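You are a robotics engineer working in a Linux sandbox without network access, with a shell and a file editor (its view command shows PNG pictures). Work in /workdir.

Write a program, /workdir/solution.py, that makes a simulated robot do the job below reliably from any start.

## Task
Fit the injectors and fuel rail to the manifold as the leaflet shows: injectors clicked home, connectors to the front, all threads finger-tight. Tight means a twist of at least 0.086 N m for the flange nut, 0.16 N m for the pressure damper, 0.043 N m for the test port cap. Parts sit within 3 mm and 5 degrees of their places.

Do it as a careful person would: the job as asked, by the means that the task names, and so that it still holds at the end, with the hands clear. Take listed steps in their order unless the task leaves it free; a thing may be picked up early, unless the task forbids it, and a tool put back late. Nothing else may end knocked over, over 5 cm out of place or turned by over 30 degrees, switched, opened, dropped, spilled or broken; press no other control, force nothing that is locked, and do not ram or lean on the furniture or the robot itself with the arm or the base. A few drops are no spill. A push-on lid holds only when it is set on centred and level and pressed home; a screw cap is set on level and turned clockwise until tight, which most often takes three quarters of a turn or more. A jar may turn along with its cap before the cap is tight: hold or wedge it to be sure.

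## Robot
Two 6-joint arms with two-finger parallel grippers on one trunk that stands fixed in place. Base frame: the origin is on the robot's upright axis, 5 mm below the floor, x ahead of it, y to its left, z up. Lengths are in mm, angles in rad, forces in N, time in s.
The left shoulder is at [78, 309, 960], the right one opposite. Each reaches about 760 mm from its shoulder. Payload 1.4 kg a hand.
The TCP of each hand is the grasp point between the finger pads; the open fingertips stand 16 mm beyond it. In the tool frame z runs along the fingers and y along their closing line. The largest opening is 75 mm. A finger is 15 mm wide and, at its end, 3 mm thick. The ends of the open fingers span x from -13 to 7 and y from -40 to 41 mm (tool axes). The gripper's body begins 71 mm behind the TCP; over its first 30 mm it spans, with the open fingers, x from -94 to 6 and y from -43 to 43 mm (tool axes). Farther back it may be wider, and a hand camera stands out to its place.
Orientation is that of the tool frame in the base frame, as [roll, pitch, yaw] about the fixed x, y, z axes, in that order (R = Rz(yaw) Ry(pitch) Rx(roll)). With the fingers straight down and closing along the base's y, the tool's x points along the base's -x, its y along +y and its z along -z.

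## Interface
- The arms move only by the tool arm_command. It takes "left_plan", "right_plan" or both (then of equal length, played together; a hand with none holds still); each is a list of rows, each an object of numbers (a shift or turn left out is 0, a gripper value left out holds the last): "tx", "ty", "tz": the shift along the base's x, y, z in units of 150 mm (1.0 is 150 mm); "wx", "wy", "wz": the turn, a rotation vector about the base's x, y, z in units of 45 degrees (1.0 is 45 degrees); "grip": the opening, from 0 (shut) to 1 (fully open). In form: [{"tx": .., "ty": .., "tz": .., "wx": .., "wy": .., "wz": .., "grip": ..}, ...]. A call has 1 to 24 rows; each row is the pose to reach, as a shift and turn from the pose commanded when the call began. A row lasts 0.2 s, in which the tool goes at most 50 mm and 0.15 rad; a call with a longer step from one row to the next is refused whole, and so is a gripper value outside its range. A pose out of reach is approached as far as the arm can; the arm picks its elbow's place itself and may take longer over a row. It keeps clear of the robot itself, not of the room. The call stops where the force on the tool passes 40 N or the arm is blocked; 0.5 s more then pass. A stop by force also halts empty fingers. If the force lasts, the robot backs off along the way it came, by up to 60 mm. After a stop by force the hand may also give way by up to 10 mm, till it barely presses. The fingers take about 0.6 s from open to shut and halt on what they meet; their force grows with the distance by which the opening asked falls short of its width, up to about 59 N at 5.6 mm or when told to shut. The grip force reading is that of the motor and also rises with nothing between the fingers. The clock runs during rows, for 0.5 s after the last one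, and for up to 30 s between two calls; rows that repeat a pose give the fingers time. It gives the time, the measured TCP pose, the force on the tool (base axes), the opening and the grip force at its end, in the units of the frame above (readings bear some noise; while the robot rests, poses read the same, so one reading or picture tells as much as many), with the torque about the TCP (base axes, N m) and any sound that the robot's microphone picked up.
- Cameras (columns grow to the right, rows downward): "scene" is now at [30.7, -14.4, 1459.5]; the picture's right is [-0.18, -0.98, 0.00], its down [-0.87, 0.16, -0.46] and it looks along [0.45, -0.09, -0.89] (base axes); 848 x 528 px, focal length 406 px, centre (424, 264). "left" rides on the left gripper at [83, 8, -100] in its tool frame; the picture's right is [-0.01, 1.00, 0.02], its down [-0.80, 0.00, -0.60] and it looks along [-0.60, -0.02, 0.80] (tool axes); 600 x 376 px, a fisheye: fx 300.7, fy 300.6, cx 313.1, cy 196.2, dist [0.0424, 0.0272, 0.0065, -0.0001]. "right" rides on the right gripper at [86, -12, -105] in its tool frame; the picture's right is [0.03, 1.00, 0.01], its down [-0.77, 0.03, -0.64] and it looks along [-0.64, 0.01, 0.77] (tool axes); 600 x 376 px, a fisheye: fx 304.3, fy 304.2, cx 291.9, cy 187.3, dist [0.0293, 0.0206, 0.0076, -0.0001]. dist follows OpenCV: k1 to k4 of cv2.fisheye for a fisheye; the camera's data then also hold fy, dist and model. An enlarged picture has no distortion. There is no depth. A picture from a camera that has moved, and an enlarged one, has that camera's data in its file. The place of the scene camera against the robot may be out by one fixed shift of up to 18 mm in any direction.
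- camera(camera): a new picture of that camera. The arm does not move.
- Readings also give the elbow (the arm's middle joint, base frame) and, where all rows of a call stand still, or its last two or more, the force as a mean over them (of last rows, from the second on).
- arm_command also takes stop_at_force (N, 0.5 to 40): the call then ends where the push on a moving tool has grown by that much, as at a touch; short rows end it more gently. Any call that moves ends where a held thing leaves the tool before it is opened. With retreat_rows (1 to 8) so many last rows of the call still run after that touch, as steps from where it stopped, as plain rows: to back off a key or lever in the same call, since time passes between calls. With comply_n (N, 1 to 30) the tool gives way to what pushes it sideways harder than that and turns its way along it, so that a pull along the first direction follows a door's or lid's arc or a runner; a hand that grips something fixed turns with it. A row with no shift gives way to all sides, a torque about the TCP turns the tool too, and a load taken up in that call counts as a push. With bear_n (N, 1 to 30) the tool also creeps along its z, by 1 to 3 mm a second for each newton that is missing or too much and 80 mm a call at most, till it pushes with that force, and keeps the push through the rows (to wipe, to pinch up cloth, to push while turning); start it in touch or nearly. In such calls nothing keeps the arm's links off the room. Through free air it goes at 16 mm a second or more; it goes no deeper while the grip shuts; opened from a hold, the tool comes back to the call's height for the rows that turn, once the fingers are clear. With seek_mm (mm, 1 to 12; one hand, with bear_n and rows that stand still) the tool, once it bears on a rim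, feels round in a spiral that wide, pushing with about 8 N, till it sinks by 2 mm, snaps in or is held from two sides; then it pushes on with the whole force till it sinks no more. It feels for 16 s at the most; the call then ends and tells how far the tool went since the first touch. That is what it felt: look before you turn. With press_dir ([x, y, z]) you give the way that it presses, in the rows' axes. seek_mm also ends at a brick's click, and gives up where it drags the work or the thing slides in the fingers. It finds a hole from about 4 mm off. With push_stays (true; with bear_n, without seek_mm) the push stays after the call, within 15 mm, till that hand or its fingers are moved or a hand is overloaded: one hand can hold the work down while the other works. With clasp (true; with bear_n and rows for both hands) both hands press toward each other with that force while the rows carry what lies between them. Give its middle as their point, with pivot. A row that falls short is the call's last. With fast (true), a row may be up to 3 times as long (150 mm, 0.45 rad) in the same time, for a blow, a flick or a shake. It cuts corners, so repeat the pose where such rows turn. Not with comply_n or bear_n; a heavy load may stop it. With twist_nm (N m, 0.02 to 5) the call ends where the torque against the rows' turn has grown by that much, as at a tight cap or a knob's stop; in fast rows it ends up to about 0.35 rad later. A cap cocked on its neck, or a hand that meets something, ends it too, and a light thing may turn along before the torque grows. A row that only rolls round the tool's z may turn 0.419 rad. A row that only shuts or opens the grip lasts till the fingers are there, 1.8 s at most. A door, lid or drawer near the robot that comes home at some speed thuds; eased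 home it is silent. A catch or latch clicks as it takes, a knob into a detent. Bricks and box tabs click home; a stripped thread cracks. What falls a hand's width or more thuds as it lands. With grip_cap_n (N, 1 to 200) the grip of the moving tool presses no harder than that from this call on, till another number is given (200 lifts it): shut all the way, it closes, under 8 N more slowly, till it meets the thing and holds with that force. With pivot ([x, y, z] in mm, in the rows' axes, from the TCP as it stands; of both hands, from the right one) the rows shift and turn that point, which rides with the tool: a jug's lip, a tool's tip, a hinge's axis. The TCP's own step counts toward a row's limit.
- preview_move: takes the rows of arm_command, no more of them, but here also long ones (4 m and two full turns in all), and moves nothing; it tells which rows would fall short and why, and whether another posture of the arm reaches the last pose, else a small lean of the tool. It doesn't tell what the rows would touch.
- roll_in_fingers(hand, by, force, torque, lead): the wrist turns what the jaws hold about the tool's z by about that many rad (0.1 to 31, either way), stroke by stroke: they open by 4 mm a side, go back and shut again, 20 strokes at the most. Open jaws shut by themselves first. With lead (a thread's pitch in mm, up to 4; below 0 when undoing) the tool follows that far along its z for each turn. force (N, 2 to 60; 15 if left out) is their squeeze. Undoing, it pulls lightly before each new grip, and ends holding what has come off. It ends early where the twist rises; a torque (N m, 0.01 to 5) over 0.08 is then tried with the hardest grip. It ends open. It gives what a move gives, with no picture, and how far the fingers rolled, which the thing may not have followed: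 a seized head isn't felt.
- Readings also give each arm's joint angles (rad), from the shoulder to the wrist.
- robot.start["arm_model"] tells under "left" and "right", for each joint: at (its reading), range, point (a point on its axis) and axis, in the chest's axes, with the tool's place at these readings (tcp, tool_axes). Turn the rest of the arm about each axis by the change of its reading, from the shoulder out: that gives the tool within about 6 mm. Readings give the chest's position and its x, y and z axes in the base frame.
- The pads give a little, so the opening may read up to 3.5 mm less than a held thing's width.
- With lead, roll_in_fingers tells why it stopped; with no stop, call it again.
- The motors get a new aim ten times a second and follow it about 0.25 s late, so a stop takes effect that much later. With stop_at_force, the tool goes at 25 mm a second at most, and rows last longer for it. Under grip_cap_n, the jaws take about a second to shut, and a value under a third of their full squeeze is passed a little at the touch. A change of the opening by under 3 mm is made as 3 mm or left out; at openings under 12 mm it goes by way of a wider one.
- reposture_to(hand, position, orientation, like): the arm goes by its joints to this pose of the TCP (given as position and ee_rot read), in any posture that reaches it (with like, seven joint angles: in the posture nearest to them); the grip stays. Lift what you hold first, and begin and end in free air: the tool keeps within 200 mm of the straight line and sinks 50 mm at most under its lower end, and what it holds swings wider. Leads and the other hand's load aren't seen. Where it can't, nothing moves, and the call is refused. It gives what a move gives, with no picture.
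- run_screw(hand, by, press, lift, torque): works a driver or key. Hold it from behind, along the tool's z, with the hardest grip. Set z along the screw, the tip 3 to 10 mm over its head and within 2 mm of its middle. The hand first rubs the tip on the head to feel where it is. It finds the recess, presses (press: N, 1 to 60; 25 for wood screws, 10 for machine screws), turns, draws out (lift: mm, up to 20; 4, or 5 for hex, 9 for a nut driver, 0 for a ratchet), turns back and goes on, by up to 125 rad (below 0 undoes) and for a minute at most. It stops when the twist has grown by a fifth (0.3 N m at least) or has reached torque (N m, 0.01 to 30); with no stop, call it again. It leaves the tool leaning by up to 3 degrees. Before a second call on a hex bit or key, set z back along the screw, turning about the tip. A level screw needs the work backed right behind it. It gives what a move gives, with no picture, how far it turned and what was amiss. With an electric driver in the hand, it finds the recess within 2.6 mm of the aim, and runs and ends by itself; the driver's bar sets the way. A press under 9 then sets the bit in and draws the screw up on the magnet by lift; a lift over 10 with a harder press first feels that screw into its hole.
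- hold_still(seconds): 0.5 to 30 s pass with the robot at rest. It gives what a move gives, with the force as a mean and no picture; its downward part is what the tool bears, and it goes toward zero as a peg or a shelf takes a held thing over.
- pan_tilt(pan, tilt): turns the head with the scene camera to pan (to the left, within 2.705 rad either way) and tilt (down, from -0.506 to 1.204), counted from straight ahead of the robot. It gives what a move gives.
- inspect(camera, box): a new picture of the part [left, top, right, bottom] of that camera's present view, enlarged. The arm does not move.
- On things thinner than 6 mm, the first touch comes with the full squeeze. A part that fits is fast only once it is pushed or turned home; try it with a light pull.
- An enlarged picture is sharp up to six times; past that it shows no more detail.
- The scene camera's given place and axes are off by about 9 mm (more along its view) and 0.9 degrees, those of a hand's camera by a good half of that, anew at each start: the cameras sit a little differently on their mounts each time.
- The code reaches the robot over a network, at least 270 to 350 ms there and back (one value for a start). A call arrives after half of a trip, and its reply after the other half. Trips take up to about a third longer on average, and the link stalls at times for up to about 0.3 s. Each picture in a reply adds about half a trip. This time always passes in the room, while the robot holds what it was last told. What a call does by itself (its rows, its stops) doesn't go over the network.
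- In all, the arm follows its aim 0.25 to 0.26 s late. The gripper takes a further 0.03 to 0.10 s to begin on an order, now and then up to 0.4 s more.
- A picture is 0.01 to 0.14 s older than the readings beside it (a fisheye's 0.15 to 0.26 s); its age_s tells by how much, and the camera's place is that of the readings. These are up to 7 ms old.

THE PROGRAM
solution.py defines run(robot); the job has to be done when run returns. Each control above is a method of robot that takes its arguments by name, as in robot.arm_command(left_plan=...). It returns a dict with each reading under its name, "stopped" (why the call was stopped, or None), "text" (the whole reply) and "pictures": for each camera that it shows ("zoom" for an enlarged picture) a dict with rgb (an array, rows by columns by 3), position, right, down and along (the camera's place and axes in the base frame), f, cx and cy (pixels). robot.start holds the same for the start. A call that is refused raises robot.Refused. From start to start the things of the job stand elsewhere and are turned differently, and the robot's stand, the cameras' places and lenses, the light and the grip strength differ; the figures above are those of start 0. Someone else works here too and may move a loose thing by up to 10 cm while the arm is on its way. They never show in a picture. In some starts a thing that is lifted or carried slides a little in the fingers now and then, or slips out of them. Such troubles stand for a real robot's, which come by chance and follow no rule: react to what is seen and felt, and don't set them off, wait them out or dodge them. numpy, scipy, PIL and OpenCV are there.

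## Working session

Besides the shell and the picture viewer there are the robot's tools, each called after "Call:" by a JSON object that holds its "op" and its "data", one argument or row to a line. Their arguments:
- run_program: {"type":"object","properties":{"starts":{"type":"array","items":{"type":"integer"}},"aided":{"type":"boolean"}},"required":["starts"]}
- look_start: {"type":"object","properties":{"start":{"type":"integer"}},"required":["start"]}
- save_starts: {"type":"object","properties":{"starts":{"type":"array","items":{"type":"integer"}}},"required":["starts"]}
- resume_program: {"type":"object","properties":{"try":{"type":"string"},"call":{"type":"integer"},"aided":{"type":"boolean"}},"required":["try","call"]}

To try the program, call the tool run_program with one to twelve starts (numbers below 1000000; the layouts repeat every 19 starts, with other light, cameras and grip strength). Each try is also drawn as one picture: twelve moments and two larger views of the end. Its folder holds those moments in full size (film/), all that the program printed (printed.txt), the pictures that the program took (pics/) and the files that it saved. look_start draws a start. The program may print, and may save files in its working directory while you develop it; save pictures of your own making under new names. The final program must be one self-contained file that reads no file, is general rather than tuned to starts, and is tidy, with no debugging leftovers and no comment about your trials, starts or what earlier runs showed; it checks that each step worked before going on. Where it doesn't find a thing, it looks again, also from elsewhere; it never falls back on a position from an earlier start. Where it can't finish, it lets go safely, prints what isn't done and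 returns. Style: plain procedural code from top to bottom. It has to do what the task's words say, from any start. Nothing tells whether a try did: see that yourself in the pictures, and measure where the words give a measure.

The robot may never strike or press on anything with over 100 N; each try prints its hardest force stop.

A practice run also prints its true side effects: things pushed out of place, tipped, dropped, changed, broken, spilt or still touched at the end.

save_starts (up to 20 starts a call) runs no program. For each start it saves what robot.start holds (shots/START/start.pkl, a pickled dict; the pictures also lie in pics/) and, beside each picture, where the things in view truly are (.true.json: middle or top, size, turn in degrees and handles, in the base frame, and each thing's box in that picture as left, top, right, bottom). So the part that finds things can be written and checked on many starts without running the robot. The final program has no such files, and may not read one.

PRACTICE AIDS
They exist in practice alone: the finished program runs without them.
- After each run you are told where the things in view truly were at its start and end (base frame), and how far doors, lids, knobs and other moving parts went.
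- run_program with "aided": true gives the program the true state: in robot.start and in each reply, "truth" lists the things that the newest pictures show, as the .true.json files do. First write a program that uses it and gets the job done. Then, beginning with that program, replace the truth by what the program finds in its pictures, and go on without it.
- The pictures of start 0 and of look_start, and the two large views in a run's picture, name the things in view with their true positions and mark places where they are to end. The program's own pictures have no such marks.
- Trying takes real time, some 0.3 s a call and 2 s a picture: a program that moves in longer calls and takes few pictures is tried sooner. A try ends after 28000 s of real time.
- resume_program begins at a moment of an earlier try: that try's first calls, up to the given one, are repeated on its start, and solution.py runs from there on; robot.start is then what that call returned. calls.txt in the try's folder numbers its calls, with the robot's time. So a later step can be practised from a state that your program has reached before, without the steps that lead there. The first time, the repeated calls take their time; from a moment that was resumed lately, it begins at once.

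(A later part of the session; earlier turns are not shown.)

```bash
cd /workdir && ls && wc -l src/* && sed -n 100,160p /tmp/e.py
```

```text
__pycache__
data
dev
fin.sh
lg.sh
mk.sh
pics
runs
shots
solution.py
src
src_ctx3
src_ctx4
src_ctx5
start0
tr.sh
  107 src/10_head.py
  136 src/20_shapes.py
  220 src/30_fit.py
  204 src/40_arm.py
  200 src/50_move.py
  156 src/60_see.py
  206 src/65_find.py
  158 src/70_plan.py
  231 src/80_handle.py
  177 src/85_fit.py
   29 src/90_run.py
 1824 total
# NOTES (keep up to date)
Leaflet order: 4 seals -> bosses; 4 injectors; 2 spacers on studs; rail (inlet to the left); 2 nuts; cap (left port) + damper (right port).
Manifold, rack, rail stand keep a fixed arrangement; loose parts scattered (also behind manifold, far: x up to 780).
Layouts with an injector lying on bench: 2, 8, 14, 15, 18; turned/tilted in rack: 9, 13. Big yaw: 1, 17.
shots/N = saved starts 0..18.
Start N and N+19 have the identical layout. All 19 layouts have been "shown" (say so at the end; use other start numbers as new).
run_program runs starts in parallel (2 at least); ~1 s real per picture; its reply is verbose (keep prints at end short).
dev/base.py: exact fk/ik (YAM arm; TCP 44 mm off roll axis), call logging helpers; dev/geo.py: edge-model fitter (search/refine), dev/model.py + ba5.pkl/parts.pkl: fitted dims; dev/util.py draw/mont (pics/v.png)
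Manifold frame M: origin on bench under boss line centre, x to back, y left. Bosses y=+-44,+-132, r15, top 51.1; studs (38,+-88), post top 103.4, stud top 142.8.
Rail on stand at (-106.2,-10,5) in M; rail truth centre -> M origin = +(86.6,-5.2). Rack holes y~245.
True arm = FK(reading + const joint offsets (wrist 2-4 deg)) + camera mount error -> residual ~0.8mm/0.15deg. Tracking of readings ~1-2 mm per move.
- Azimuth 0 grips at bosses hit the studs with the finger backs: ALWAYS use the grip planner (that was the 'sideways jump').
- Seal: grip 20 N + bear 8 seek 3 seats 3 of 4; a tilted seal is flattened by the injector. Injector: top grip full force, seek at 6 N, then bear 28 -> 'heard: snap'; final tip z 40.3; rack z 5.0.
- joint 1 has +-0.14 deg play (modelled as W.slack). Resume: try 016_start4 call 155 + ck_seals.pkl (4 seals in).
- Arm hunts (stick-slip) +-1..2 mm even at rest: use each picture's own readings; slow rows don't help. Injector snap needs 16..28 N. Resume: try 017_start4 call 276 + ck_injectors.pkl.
0:020_start0:65 1:021_start1:47 2:021_start2:61 3:021_start3:63 4:021_start4:59 5:021_start5:64 6:021_start6:63 7:021_start7:63 8:021_start8:60 9:021_start9:62 10:022_start10:63 11:022_start11:63 12:022_start12:59 13:022_start13:63 14:022_start14:63 15:022_start15:64 16:022_start16:60 17:022_start17:60 18:022_start18:62 


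def on_bench(part):
    return part.T[2, 3] < grounded(part.kind, part.T)[2, 3] + 3
''')
edit('src/60_see.py', """    fit = fit_kind(part.kind, part.T, pic, spread,""", """    fit = fit_kind(part.kind, grounded(part.kind, part.T) if on_bench(part) else part.T, pic, spread,""")
setdef('src/65_find.py', 'follow_lead', '''
def look_closely(part, T, fallen):
    """Has a close look at where a missing part may be, and places it if it is there."""
    hand, middle = face(body_points(part.kind, T)), body_points(part.kind, T).mean(0)
    if hand:
        fit = identify(part.kind, snap(hand, middle, 70 + SIZES[part.kind][1]), middle, own_hand(hand) + scenery(), fallen)
        if fit.score > 0.36 and fit.share > 0.4:
            part.T = fit.T
''')
edit('src/65_find.py', "follow_lead(lead, fallen)", "look_closely(missing(lead.kind)[0], lead.T, fallen)")
edit('src/80_handle.py', "if opening(hand) < GRIPPED[part.kind][0] - 4:", "if opening(hand) < part.width - 4:",
"tip_height(tool(hand), opening(hand)) + 0.5,", "tip_height(tool(hand), opening(hand)) + 1.5,",
"W.x[drift] -= up * error", "W.x[drift] -= 0.7 * up * error",
"locate(hand, part, (2.5, 2.5, 0.4), 1, 0.25)", "locate(hand, part, (2.5, 2.5, 0.25), 1, 0.25)",
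"""    if not GRIPPED[part.kind][0] < opening(hand) < (carry.width if carry.pinch else GRIPPED[part.kind][1]):""",
"""    least, most = (carry.width - 14, carry.width) if carry.pinch else GRIPPED[part.kind]
    if not least < opening(hand) < most:""",
"part.T, part.gripped, part.carry, W.held[hand] = None, part.in_hand, carry, part", "part.T, part.gripped, part.width, part.carry, W.held[hand] = None, part.in_hand, opening(hand), carry, part",
"""    part.T, W.held[hand] = place if part.carry.pinch else raised(squared(part.kind, T, place), max(0, T[2, 3] - place[2, 3]) * (place[2, 3] > 0)), None
    set_jaws(hand, part.carry.width)
    glide(hand, raised(part.T @ inv(part.in_hand), 22), 4)
    look_over(hand, part)
""", """    W.held[hand] = None
    set_jaws(hand, part.carry.width)
    if part.carry.pinch:
        glide(hand, raised(tool(hand), 25), 4)
        find_again(part, place)
    else:
        part.T = raised(squared(part.kind, T, place), max(0, T[2, 3] - place[2, 3]) * (place[2, 3] > 0))
        glide(hand, raised(part.T @ inv(part.in_hand), 22), 4)
        look_over(hand, part)


def find_again(part, T):
    """Looks for a part that has been left at about T, any way up."""
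    part.T = None
    look_closely(part, T, True)
    if part.T is None:
        lose(part, middle_of(part, T), 'is not where it was left')
""", "def lay_down(", '''def nudge(carry):
    """Pushes a part out of its corner with the held injector, and puts the injector back."""
    hand, start = carry.hand, carry.place @ inv(carry.part.in_hand)
    lift(hand, 25)
    travel(hand, raised(start, 33))
    line_up(hand, carry.place)
    if not glide(hand, start, 1):
        lift(hand, 25)
        raise Trouble(f'the injector does not get down beside the {carry.nudged.kind}')
    follow(hand, [joints_for(hand, frame(share * carry.push) @ start) for share in np.linspace(0, 1, 16)[1:]])
    DEBUG('tell', hand, 'nudged')
    carry.nudged.T = frame(carry.push) @ carry.nudged.T
    put_aside(hand)
    find_again(carry.nudged, carry.nudged.T)
```

```bash
cd /workdir && cat src/10_head.py src/20_shapes.py src/30_fit.py
```

```text
"""Fits the seals, injectors, spacers, fuel rail, nuts, cap and damper to the manifold.

Lengths are in mm. Places are given in the bench frame: its origin is on the bench under the middle
of the row of bosses, x points to the back of the manifold, y to the left and z up.
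"""
from types import SimpleNamespace

import cv2
import numpy as np
from numpy.linalg import inv, norm
from scipy.sparse import csr_matrix
from scipy.sparse.csgraph import dijkstra
from scipy.spatial import ConvexHull, KDTree
from scipy.spatial.transform import Rotation

DEG = np.pi / 180
UP = np.array([0, 0, 1.0])
SIDE = {'left': 1, 'right': -1}
W = SimpleNamespace()  # all that the program knows of the robot and the bench


class Trouble(Exception):
    """A step that did not work."""


# ---------------------------------------------------------------- frames

def unit(v):
    v = np.asarray(v, float)
    return v / (norm(v, axis=-1, keepdims=True) + 1e-12)


def about(axis, angle):
    """The turn about a coordinate axis by an angle, or by each of an array of angles."""
    i, j = (axis + 1) % 3, (axis + 2) % 3
    R = np.zeros(np.shape(angle) + (3, 3))
    R[..., axis, axis] = 1
    R[..., i, i] = R[..., j, j] = np.cos(angle)
    R[..., j, i] = np.sin(angle)
    R[..., i, j] = -R[..., j, i]
    return R


def rx(angle):
    return about(0, angle)


def ry(angle):
    return about(1, angle)


def rz(angle):
    return about(2, angle)


def frame(p=(0, 0, 0), R=np.eye(3)):
    T = np.zeros(np.broadcast_shapes(np.shape(p)[:-1], np.shape(R)[:-2]) + (4, 4))
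    T[..., :3, :3], T[..., :3, 3], T[..., 3, 3] = R, p, 1
    return T


def apply(T, P):
    """Points carried by a frame, or by each of an array of frames."""
    P = np.asarray(P, float)
    return P @ np.swapaxes(T[..., :3, :3], -1, -2) + (T[..., :3, 3] if P.ndim == 1 else T[..., None, :3, 3])


def twist(x, pivot=np.zeros(3)):
    """The motion that shifts pivot by x[:3] and turns about it by x[3:]."""
    R = Rotation.from_rotvec(x[3:]).as_matrix()
    return frame(pivot + np.asarray(x[:3]) - R @ pivot, R)


def untwist(T, pivot=np.zeros(3)):
    return np.r_[apply(T, pivot) - pivot, Rotation.from_matrix(T[:3, :3]).as_rotvec()]


def gap(A, B):
    """Shift and turn that take frame A to frame B."""
    return untwist(B @ inv(A), A[:3, 3])


def raised(T, height):
    return frame(UP * height) @ T


def backed(T, by):
    return T @ frame((0, 0, -by))


def withdrawn(T, by):
    """A tool's frame, moved halfway between straight up and back along its fingers."""
    return frame(unit(UP - T[..., :3, 2]) * by) @ T


def lean_of(T):
    return np.arccos(np.clip(T[2, 2], -1, 1)) / DEG


def wrap(angle, period=2 * np.pi):
    return (angle + period / 2) % period - period / 2


def heading(v):
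    return np.arctan2(v[1], v[0])


# ---------------------------------------------------------------- shapes: edges to be seen, and convex solids that hide them

def hull(points):
    points = np.reshape(points, (-1, 3))
    planes = ConvexHull(points, qhull_options='QJ').equations
    planes = planes[np.unique(np.round(planes[:, :3], 2) + 0.0, axis=0, return_index=True)[1]]
    middle = (points.min(0) + points.max(0)) / 2
    return planes, middle, norm(points - middle, axis=1).max()


def loft(rings, seen=True):
    """The shape through a stack of rings. An edge is its two ends and the normals of its two faces."""
    rings = np.array(rings, float)
    r = np.concatenate([rings[:1] * 0 + rings[0].mean(0), rings, rings[:1] * 0 + rings[-1].mean(0)])
    after = np.roll(r, -1, 1)
    face = unit(np.cross(after[1:] - r[:-1], r[1:] - after[:-1]))
    around = np.stack([r[1:-1], after[1:-1], face[:-1], face[1:]], 2)
    along = np.stack([r[1:-2], r[2:-1], np.roll(face, 1, 1)[1:-1], face[1:-1]], 2)
    edges = np.concatenate([around.reshape(-1, 4, 3), along.reshape(-1, 4, 3)])
    few = rings[:, ::max(1, rings.shape[1] // 12)]
    solids = [hull(few[k:k + 2]) for k in range(len(rings) - 1) if norm(rings[k + 1].mean(0) - rings[k].mean(0)) > 1.2]
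    return {'edges': edges if seen else edges[:0], 'solids': solids}


def lathe(profile, x=0, y=0, n=36, turn=0):
    """An upright round or n-sided shape, from pairs of radius and height."""
    a = turn + np.arange(n) * 2 * np.pi / n
    return loft([np.c_[x + r * np.cos(a), y + r * np.sin(a), z + 0 * a] for r, z in profile])


def slab(x0, x1, y0, y1, levels, corner=0.0, seen=True):
    """A box with round corners, from pairs of inset and height."""
    centres = [(x1 - corner, y1 - corner), (x0 + corner, y1 - corner), (x0 + corner, y0 + corner), (x1 - corner, y0 + corner)]
    steps = np.linspace(0, 1, 6) if corner else [0.5]
    rings = []
    for inset, z in levels:
        r = corner - inset if corner else -inset * 2 ** 0.5
        rings.append([(x + r * np.cos((k + s) * np.pi / 2), y + r * np.sin((k + s) * np.pi / 2), z)
                      for k, (x, y) in enumerate(centres) for s in steps])
    return loft(rings, seen)


def join(*shapes):
    return {'edges': np.concatenate([s['edges'] for s in shapes]), 'solids': sum([s['solids'] for s in shapes], [])}


def moved(shape, T):
    edges = shape['edges'] @ T[:3, :3].T
    edges[:, :2] += T[:3, 3]
    back = inv(T)
    return {'edges': edges, 'solids': [(planes @ back, apply(T, middle), size) for planes, middle, size in shape['solids']]}


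BOSSES = [132, 44, -44, -132]
BOSS_TOP, BOSS_FLOOR = 51.1, 47.4
STUDS = [(38, 88), (38, -88)]
POST_TOP, STUD_TOP = 103.4, 142.8
RACK_HOLES = [(x, 245) for x in (-50, -4, 42, 88)]
RACK_BOLTS = np.array([(-79, 245), (116, 245)])
RAIL_STAND = (-106.2, -10, 5)
INJECTOR_HOME, RAIL_HOME = 40.3, 99.6
# The parts and their places, in the leaflet's order.
JOB = ([('seal', frame((0, y, BOSS_FLOOR))) for y in BOSSES]
       + [('injector', frame((0, y, INJECTOR_HOME), rz(np.pi))) for y in BOSSES]
       + [('spacer', frame((x, y, POST_TOP))) for x, y in STUDS]
       + [('rail', frame((0, 0, RAIL_HOME)))]
       + [('nut', frame((x, y, 134.6))) for x, y in STUDS]
       + [('cap', frame((0, 130, 137.9))), ('damper', frame((0, -136, 137.9)))])


def manifold_shape():
    parts = [slab(-30.3, 109, -195.1, 195.1, [(0, 0), (0, 6.8), (0.5, 7.3)], 8.3),
             slab(-18, 58, -172, 172, [(0, 7.3), (0, 16.5), (1.6, 18.1)], 14.2),
             slab(92, 102.2, -161.3, 161.3, [(0, 23.5), (0, 69.7), (3, 72.8)]),
             slab(-71.3, 108.7, 226.7, 263.2, [(0, 0), (0.2, 23.5)], 5.3),
             slab(-126.5, -85.5, -92.9, 74.1, [(0, 0), (0, 1.8)])]
    a = np.arange(12) * np.pi / 6
    for y in BOSSES:
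        parts.append(lathe([(15, 18.1), (15, 50.7), (14.6, BOSS_TOP), (12.2, BOSS_TOP), (11.1, 50.2)], 0, y))
        parts.append(moved(lathe([(15.6, 0), (15.6, 0.3)]), frame((102.2, y, 47.5), ry(np.pi / 2))))
        r = 30 - 18 * np.cos(a)
        runner = [np.c_[57 - r * np.cos(t), y + 18 * np.sin(a), 18 + r * np.sin(t)] for t in np.linspace(0, np.pi / 2, 4)]
        parts.append(loft(runner + [runner[-1] + [35, 0, 0]], seen=False))
    for x, y, z in [(x, y, 7.3) for x in (-18.1, 97.4) for y in (-183, 183)] + [(-2.2, y, 18.1) for y in (-88, 0, 88)]:
        parts += [lathe([(7.4, z), (7.4, z + 1.3)], x, y, 24), lathe([(6.1, z + 1.3), (6.1, z + 5.2), (5.4, z + 6)], x, y, 6, np.pi / 2)]
    for x, y in STUDS:
        parts += [lathe([(14, 18.1), (10.6, 28.4), (9.9, POST_TOP)], x, y), lathe([(3.9, POST_TOP), (3.9, 141.8), (2.8, STUD_TOP)], x, y, 24)]
    return join(*parts)


def rail_shape():
    """Its origin is in the middle of the row of cups, at their lower rims."""
    def section(y, a, b, c):
        return [(x, y, 24.5 + z) for x, z in [(a, b - c), (a, c - b), (a - c, -b), (c - a, -b), (-a, c - b), (-a, b - c), (c - a, b), (a - c, b)]]
    parts = [loft([section(-158.1, 8, 7, 1.5), section(-155.1, 11, 10, 3), section(155.1, 11, 10, 3), section(158.1, 8, 7, 1.5)])]
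    parts += [lathe([(10.9, 0), (10.9, 12.8)], 0, y) for y in BOSSES]
    a = np.linspace(-1.43, 1.43, 13)
    for x, y in STUDS:
        tab = [(11, y - 13.9)] + list(zip(x + 12 * np.cos(a), y + 12 * np.sin(a))) + [(11, y + 13.9)]
        hole = lathe([(4.6, 33.2), (4.6, 33.7)], x, y, 24)
        parts += [loft([[(*p, z) for p in tab] for z in (28.9, 33.7)]), {'edges': hole['edges'][24:48], 'solids': []}]
    parts += [lathe([(9.55, 34.5), (9.55, 37.9)], 0, -136), lathe([(6.85, 37.9), (6.85, 45), (5.5, 46.3)], 0, -136),
              lathe([(6.4, 34.5), (6.4, 37.1)], 0, 130, 6), lathe([(3.9, 37.1), (3.9, 44.6), (2.9, 45.5)], 0, 130, 24)]
    inlet = join(lathe([(8, 158.1), (8, 164.4)], n=6), lathe([(4, 164.4), (4, 188.4)], n=24))
    return join(*parts, moved(inlet, frame((0, 0, 24.5), rx(-np.pi / 2))))


def finger_shape(opening):
    """Both fingers, in the tool's frame."""
    sections = [(-55, 3.2, 24.2, -80), (-30, 1.8, 13.9, -45.5), (-12.4, 0.7, 6.6, -29.7), (4, 0, 3.8, -16.2), (16, 0, 1.7, -4.7)]
    return join(*[loft([[(x, s * (opening / 2 + y), z) for x, y in [(7, inner), (7, outer), (back, (inner + outer) / 2), (back, inner)][::s]]
                        for z, inner, outer, back in sections]) for s in (-1, 1)])


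MANIFOLD = manifold_shape()
LEAFLET = moved(slab(0, 297, -210, 210, [(0, -4), (0, 0)]), frame(UP * 4, ry(-np.pi / 3)))
STAND = slab(-124, -88, -90, 71, [(0, 0), (0, 25)])['solids']
# An injector has its origin at the tip of its nozzle, and its connector points along x.
PLUG_FRAME = frame((0, 0, 35.9), ry(-0.484))
PLUG = moved(join(slab(8, 17.5, -7.9, 7.9, [(0, -4.1), (0, 4.1)]), slab(17.5, 27.6, -7.3, 7.3, [(0, -4.85), (0, 4.85)])), PLUG_FRAME)
PALM = hull([[x, y, z] for x in (9, -94) for y in (-80, 80) for z in (-53, -110)])
SHAPES = {
    'seal': lathe([(10.45, 0), (10.95, 0.5), (10.95, 11.25), (10.25, 11.95), (6.1, 11.95), (5.2, 11.05)]),
    'spacer': lathe([(9, 0), (9.4, 0.4), (9.4, 24.4), (8.7, 25.1), (5.5, 25.1), (4.5, 24.1)]),
    'cap': lathe([(7.35, 0), (7.35, 15), (6.65, 15.75)]),
    'nut': join(lathe([(8.55, 0), (8.55, 2.15)]), lathe([(7.4, 2.15), (7.4, 9.7), (6.6, 10.5)], n=6), lathe([(4.6, 10.4), (4.6, 10.5)], n=24)),
    'damper': join(lathe([(11.9, 0), (11.9, 13.2)], n=6),
                   lathe([(18, 13.2), (18, 19.8), (19.6, 19.8), (19.6, 23.3), (17.6, 23.8), (17.6, 33.3), (14.1, 37.4)])),
    'injector': join(PLUG, lathe([(3.9, 0), (4.9, 1.5), (4.9, 18.5), (10.4, 18.5), (10.4, 31.7), (10.6, 31.7), (10.6, 50.7), (9, 52.2), (6.25, 52.2),
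                                  (6.25, 64.6), (7, 64.6), (7, 67.3), (6.25, 67.3), (6.25, 70.7), (5.1, 72.4), (3, 72.4), (2.9, 72.2)])),
    'rail': rail_shape()}
SIZES = {'seal': (11, 12), 'spacer': (9.4, 25.1), 'cap': (7.4, 15.8), 'nut': (8.7, 10.7), 'damper': (19.6, 37.4),
         'injector': (10.6, 72.4), 'rail': (11, 46.3)}  # radius and height
LOW = ('seal', 'nut', 'cap')


# ---------------------------------------------------------------- fitting shapes to pictures

def project(pic, P):
    x, y, z = apply(inv(pic['T']), np.atleast_2d(P)).T
    if 'dist' in pic:
        r = np.hypot(x, y) + 1e-9
        t = np.arctan2(r, z)
        s = t * (1 + sum(k * t ** (2 * i + 2) for i, k in enumerate(pic['dist']))) / r
    else:
        s = 1 / np.maximum(z, 1e-3)
    return np.c_[pic['cx'] + pic['f'] * s * x, pic['cy'] + pic.get('fy', pic['f']) * s * y]


def rays(pic, uv):
    x, y = ((np.atleast_2d(uv) - [pic['cx'], pic['cy']]) / [pic['f'], pic.get('fy', pic['f'])]).T
    z = np.ones_like(x)
    if 'dist' in pic:
        t = r = np.hypot(x, y) + 1e-9
        for _ in range(10):
            t = r / (1 + sum(k * t ** (2 * i + 2) for i, k in enumerate(pic['dist'])))
        z = r / np.tan(t)
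    return unit(np.c_[x, y, z]) @ pic['T'][:3, :3].T


def inside(pic, uv, margin=4):
    return np.all((uv > margin) & (uv < np.array(pic['rgb'].shape[1::-1]) - 1 - margin), axis=1)


def hidden(P, eye, solids):
    """Which points have a solid between them and the eye."""
    length = norm(eye - P, axis=1)
    way = (eye - P) / length[:, None]
    out = np.zeros(len(P), bool)
    for planes, middle, size in solids:
        to = middle - P
        along = (to * way).sum(1)
        i = np.flatnonzero(~out & ((to ** 2).sum(1) - along ** 2 < size ** 2) & (along > -size))
        if len(i):
            height = P[i] @ planes[:, :3].T + planes[:, 3] + 0.25
            rate = way[i] @ planes[:, :3].T
            t = -height / np.where(abs(rate) < 1e-9, 1e-9, rate)
            enter = np.maximum(np.where(rate <= -1e-9, t, -1e9).max(1), 0.8)
            out[i] = enter < np.minimum(np.where(rate > -1e-9, t, 1e9).min(1), length[i])
    return out


def shows(pic, P, solids, margin=4):
    """Which points are to be seen in a picture."""
    seen = inside(pic, project(pic, P), margin) & ((P - pic['T'][:3, 3]) @ pic['T'][:3, 2] > 0)
    seen[seen] = ~hidden(P[seen], pic['T'][:3, 3], solids)
    return seen


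def outline(shape, pic, blockers=(), spacing=4.0):
    """Points and tangents on those edges of a shape that the picture shows, a few pixels apart."""
    a, b, n1, n2 = shape['edges'].transpose(1, 0, 2)
    eye = pic['T'][:3, 3]
    view = unit(eye - (a + b) / 2)
    f1, f2 = (n1 * view).sum(1), (n2 * view).sum(1)
    i = np.flatnonzero((f1 * f2 < 0) | (((n1 * n2).sum(1) < 0.87) & (np.maximum(f1, f2) > 0)))
    pixels = norm(unit(a[i] - eye) - unit(b[i] - eye), axis=1) * pic['f']
    ends = np.cumsum(pixels)
    marks = np.arange(spacing / 2, ends[-1] if len(i) else 0, spacing)
    k = np.searchsorted(ends, marks)
    share, i = 1 - (ends[k] - marks) / pixels[k], i[k]
    P = a[i] + share[:, None] * (b[i] - a[i])
    keep = np.flatnonzero(inside(pic, project(pic, P)) & ((P - eye) @ pic['T'][:3, 2] > 5))
    keep = keep[~hidden(P[keep], eye, shape['solids'] + list(blockers))]
    return P[keep], unit(b - a)[i[keep]]


def tones(pic):
    if 'tones' not in pic:
        pic['tones'] = cv2.GaussianBlur(np.log(pic['rgb'].astype(np.float32) + 20), (0, 0), 0.8)
    return pic['tones']


def lookup(image, uv):
    uv = uv.astype(np.float32)
    return cv2.remap(image, uv[..., 0], uv[..., 1], cv2.INTER_LINEAR, borderMode=cv2.BORDER_REPLICATE)


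def linearise(pic, P, tangent, pivot):
    """Pixels, edge normals, and the pixels' rates of change with a shift and a turn about pivot."""
    uv = project(pic, P)
    D = np.stack([(project(pic, P + 0.01 * e) - uv) / 0.01 for e in np.eye(3)], 2)
    t = unit(np.einsum('nij,nj->ni', D, tangent))
    return uv, np.c_[-t[:, 1], t[:, 0]], np.concatenate([D, np.cross((P - pivot)[:, None], D)], 2)


def edge_peaks(pic, uv, normal, reach):
    """Offsets and strengths of the picture's edges across each edge point of a shape."""
    d = np.arange(-reach - 2, reach + 3)
    side = np.c_[normal[:, 1], -normal[:, 0]]
    strips = [lookup(tones(pic), uv[:, None] + d[:, None] * normal[:, None] + s * side[:, None]) for s in (-1.5, 0, 1.5)]
    mean = sum(strips) / 3
    across = norm(mean[:, 2:] - mean[:, :-2], axis=2) / 2
    along = norm(strips[2] - strips[0], axis=2)[:, 2:-2] / 3
    low, mid, high = across[:, :-2], across[:, 1:-1], across[:, 2:]
    peak = (mid > low) & (mid >= high)
    offset = d[2:-2] + peak * (high - low) / (2 * np.maximum(2 * mid - low - high, 1e-6))
    return offset, peak * mid ** 2 / (mid ** 2 + 0.04 ** 2 + 6 * along ** 2)


def refine(shape, T, pics, prior, pivot, blockers=(), x=np.zeros(6)):
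    """Fits the pose T of a shape to the edges in pictures. prior is the root of the covariance of its shift and turn about pivot."""
    for width in (3, 2, 1.3, 0.9):
        placed = moved(shape, twist(prior @ x, pivot) @ T)
        found = []
        for pic in pics:
            P, tangent = outline(placed, pic, blockers)
            if len(P):
                uv, normal, rate = linearise(pic, P, tangent, pivot + (prior @ x)[:3])
                found.append((np.einsum('ni,nij->nj', normal, rate) @ prior, *edge_peaks(pic, uv, normal, int(3 * width + 1))))
        if not found:
            return SimpleNamespace(T=T, quality=0.0, count=0, x=0 * x, spread=prior @ prior.T)
        J, offset, strength = map(np.concatenate, zip(*found))
        step = 0 * x
        for _ in range(8):
            near = strength * np.exp(-0.5 * ((offset - (J @ step)[:, None]) / width) ** 2)
            weight = 1 / (near.sum(1) + 0.25) / (3 * width) ** 2
            normal = J.T @ (J * (weight * near.sum(1))[:, None]) + np.eye(6)
            step = np.linalg.solve(normal, J.T @ (weight * (near * offset).sum(1)) - x)
        x = x + step
    return SimpleNamespace(T=twist(prior @ x, pivot) @ T, quality=near.max(1).mean(), count=len(near), x=x, spread=prior @ inv(normal) @ prior.T)


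def edge_maps(pic, shrink):
    """Edge strength in eight directions, in the picture made smaller by shrink."""
    key = ('maps', shrink)
    if key not in pic:
        small = cv2.GaussianBlur(cv2.resize(tones(pic), None, fx=1 / shrink, fy=1 / shrink, interpolation=cv2.INTER_AREA), (0, 0), 0.5)
        gx, gy = cv2.Sobel(small, -1, 1, 0) / 8, cv2.Sobel(small, -1, 0, 1) / 8
        xx, yy, xy = (gx * gx).sum(2), (gy * gy).sum(2), (gx * gy).sum(2)
        maps = []
        for a in np.arange(8) * np.pi / 8:
            across = xx * np.cos(a) ** 2 + yy * np.sin(a) ** 2 + xy * np.sin(2 * a)
            m = (across / (across + 0.05 ** 2 + 6 * (xx + yy - across))).astype(np.float32)
            maps.append(cv2.GaussianBlur(m, (0, 0), 0.8) - 0.6 * cv2.GaussianBlur(m, (0, 0), 4))
        pic[key] = np.array(maps)
    return pic[key]


def search(shape, T, pics, prior, pivot, blockers=(), tries=3):
    """As refine, from a rough guess: samples poses, narrows them down from coarse to fine and refines the best few."""
    random = np.random.default_rng(0)
    placed, views = moved(shape, T), []
    for pic in pics:
        P, tangent = outline(placed, pic, blockers)
        if len(P) > 5:
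            few = random.permutation(len(P))[:100 * tries]
            uv, normal, rate = linearise(pic, P[few], tangent[few], pivot)
            views.append((pic, uv, np.round(heading(normal.T) * 8 / np.pi).astype(int) % 8, rate @ prior))
    if not views:
        return refine(shape, T, pics, prior, pivot, blockers)
    rates = np.concatenate([view[3].reshape(-1, 6) for view in views])
    power, axes = np.linalg.eigh(2 * rates.T @ rates / len(rates))
    pixels = np.sqrt(np.maximum(power, 1e-9))
    X = random.normal(size=(1000 * tries, 6))
    for shrink in [s for s in (8, 4, 4, 2, 2, 1, 1) if s <= max(1, pixels.max() / 3)]:
        score = -0.004 * (X ** 2).sum(1)
        for pic, uv, turn, rate in views:
            maps = edge_maps(pic, shrink)
            at = (((uv + 0.5).astype(np.float32) + (X @ rate.reshape(-1, 6).T).astype(np.float32).reshape(len(X), -1, 2)) / shrink).astype(int)
            score += maps[turn, np.clip(at[..., 1], 0, maps.shape[1] - 1), np.clip(at[..., 0], 0, maps.shape[2] - 1)].mean(1) / len(views)
        X, kept = X[np.argsort(-score)[:400]], []
        while len(X) and len(kept) < 25:
            kept.append(X[0])
            X = X[norm((X - X[0]) @ axes * pixels, axis=1) > 1.2 * shrink]
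        kept = np.array(kept)
        scatter = (random.normal(size=(500 * tries, 6)) * np.minimum(0.7 * shrink / pixels, 0.5)) @ axes.T
        X = np.r_[kept, kept[(random.random(len(scatter)) ** 2 * len(kept)).astype(int)] + scatter]
    starts = [kept[0]]
    for x in kept:
        if len(starts) < tries and norm((np.array(starts) - x) @ axes * pixels, axis=1).min() > 4:
            starts.append(x)
    return max([refine(shape, T, pics, prior, pivot, blockers, x) for x in starts], key=lambda fit: fit.quality)


def in_line(solids, eye, point, radius):
    """Those solids that may hide something within a radius of a point."""
    def apart(middle):
        along = np.clip((middle - point) @ unit(eye - point), 0, norm(eye - point))
        return norm(middle - point - along * unit(eye - point))
    return [solid for solid in solids if apart(solid[1]) < solid[2] + radius]


def plug_turn(T, pic, blockers):
    """The turn about its axis that takes the connector of an injector at T to where the picture has its edges and its black hood."""
    eye, middle = pic['T'][:3, 3], apply(T, UP * 45)
    scale, blockers = pic['f'] / norm(middle - eye), in_line(blockers, eye, middle, 32)
    shrink = max(1, round(scale / 2))
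    maps, turns, scores = edge_maps(pic, shrink), np.arange(-180, 180, 3) * DEG, []
    hood = apply(PLUG_FRAME, [(x, y, z) for x in (19, 22.5, 26) for y in (-6, -2, 2, 6) for z in (-3, 3)])
    for turn in turns:
        pose = T @ frame(R=rz(turn))
        shape = moved({**SHAPES['injector'], 'edges': PLUG['edges']}, pose)
        P, tangent = outline(shape, pic, blockers, scale)
        uv, normal, _ = linearise(pic, P, tangent, middle)
        u, v = np.minimum((uv + 0.5) / shrink, np.array(maps.shape[:0:-1]) - 1).astype(int).T
        edges = (maps[np.round(heading(normal.T) * 8 / np.pi).astype(int) % 8, v, u] - 0.03).sum()
        P = apply(pose, hood)
        u, v = project(pic, P[shows(pic, P, blockers + shape['solids'][2:])]).round().astype(int).T
        black = np.clip((4.45 - tones(pic)[v, u].max(-1)) / 0.2, -1, 1).sum()
        scores.append(edges + black / 4 - min(3, abs(turn) / (3 * DEG)))
    return turns[np.argmax(scores)]


def fit_kind(kind, T, pic, prior, pivot, blockers, tries=3):
    """As search, for a part of a kind. An injector may be turned any way about its axis."""
    fit = search(SHAPES[kind], T, [pic], prior, pivot, blockers, tries)
    turn = plug_turn(fit.T, pic, blockers) if kind == 'injector' and fit.count else 0
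    return search(SHAPES[kind], T @ frame(R=rz(turn)), [pic], prior, pivot, blockers, tries) if abs(turn) > 4 * DEG else fit


def loose(mm, degrees, R=np.eye(3)):
    """A prior of so many mm and degrees along and about the axes R."""
    return np.kron(np.eye(2), R) @ np.diag(np.r_[np.ones(3) * mm, np.ones(3) * degrees * DEG])
```

```bash
cd /workdir && cp -r src src_ctx6 && python - <<'EOF'
s=open('/tmp/e.py').read()
s=s.replace('''    """Looks for a part that has been left at about T, any way up."""\n''','''    \\"\\"\\"Looks for a part that has been left at about T, any way up.\\"\\"\\"\n''')
open('/tmp/e.py','w').write(s)
EOF
python /tmp/e.py
```

```text
(no output)
```

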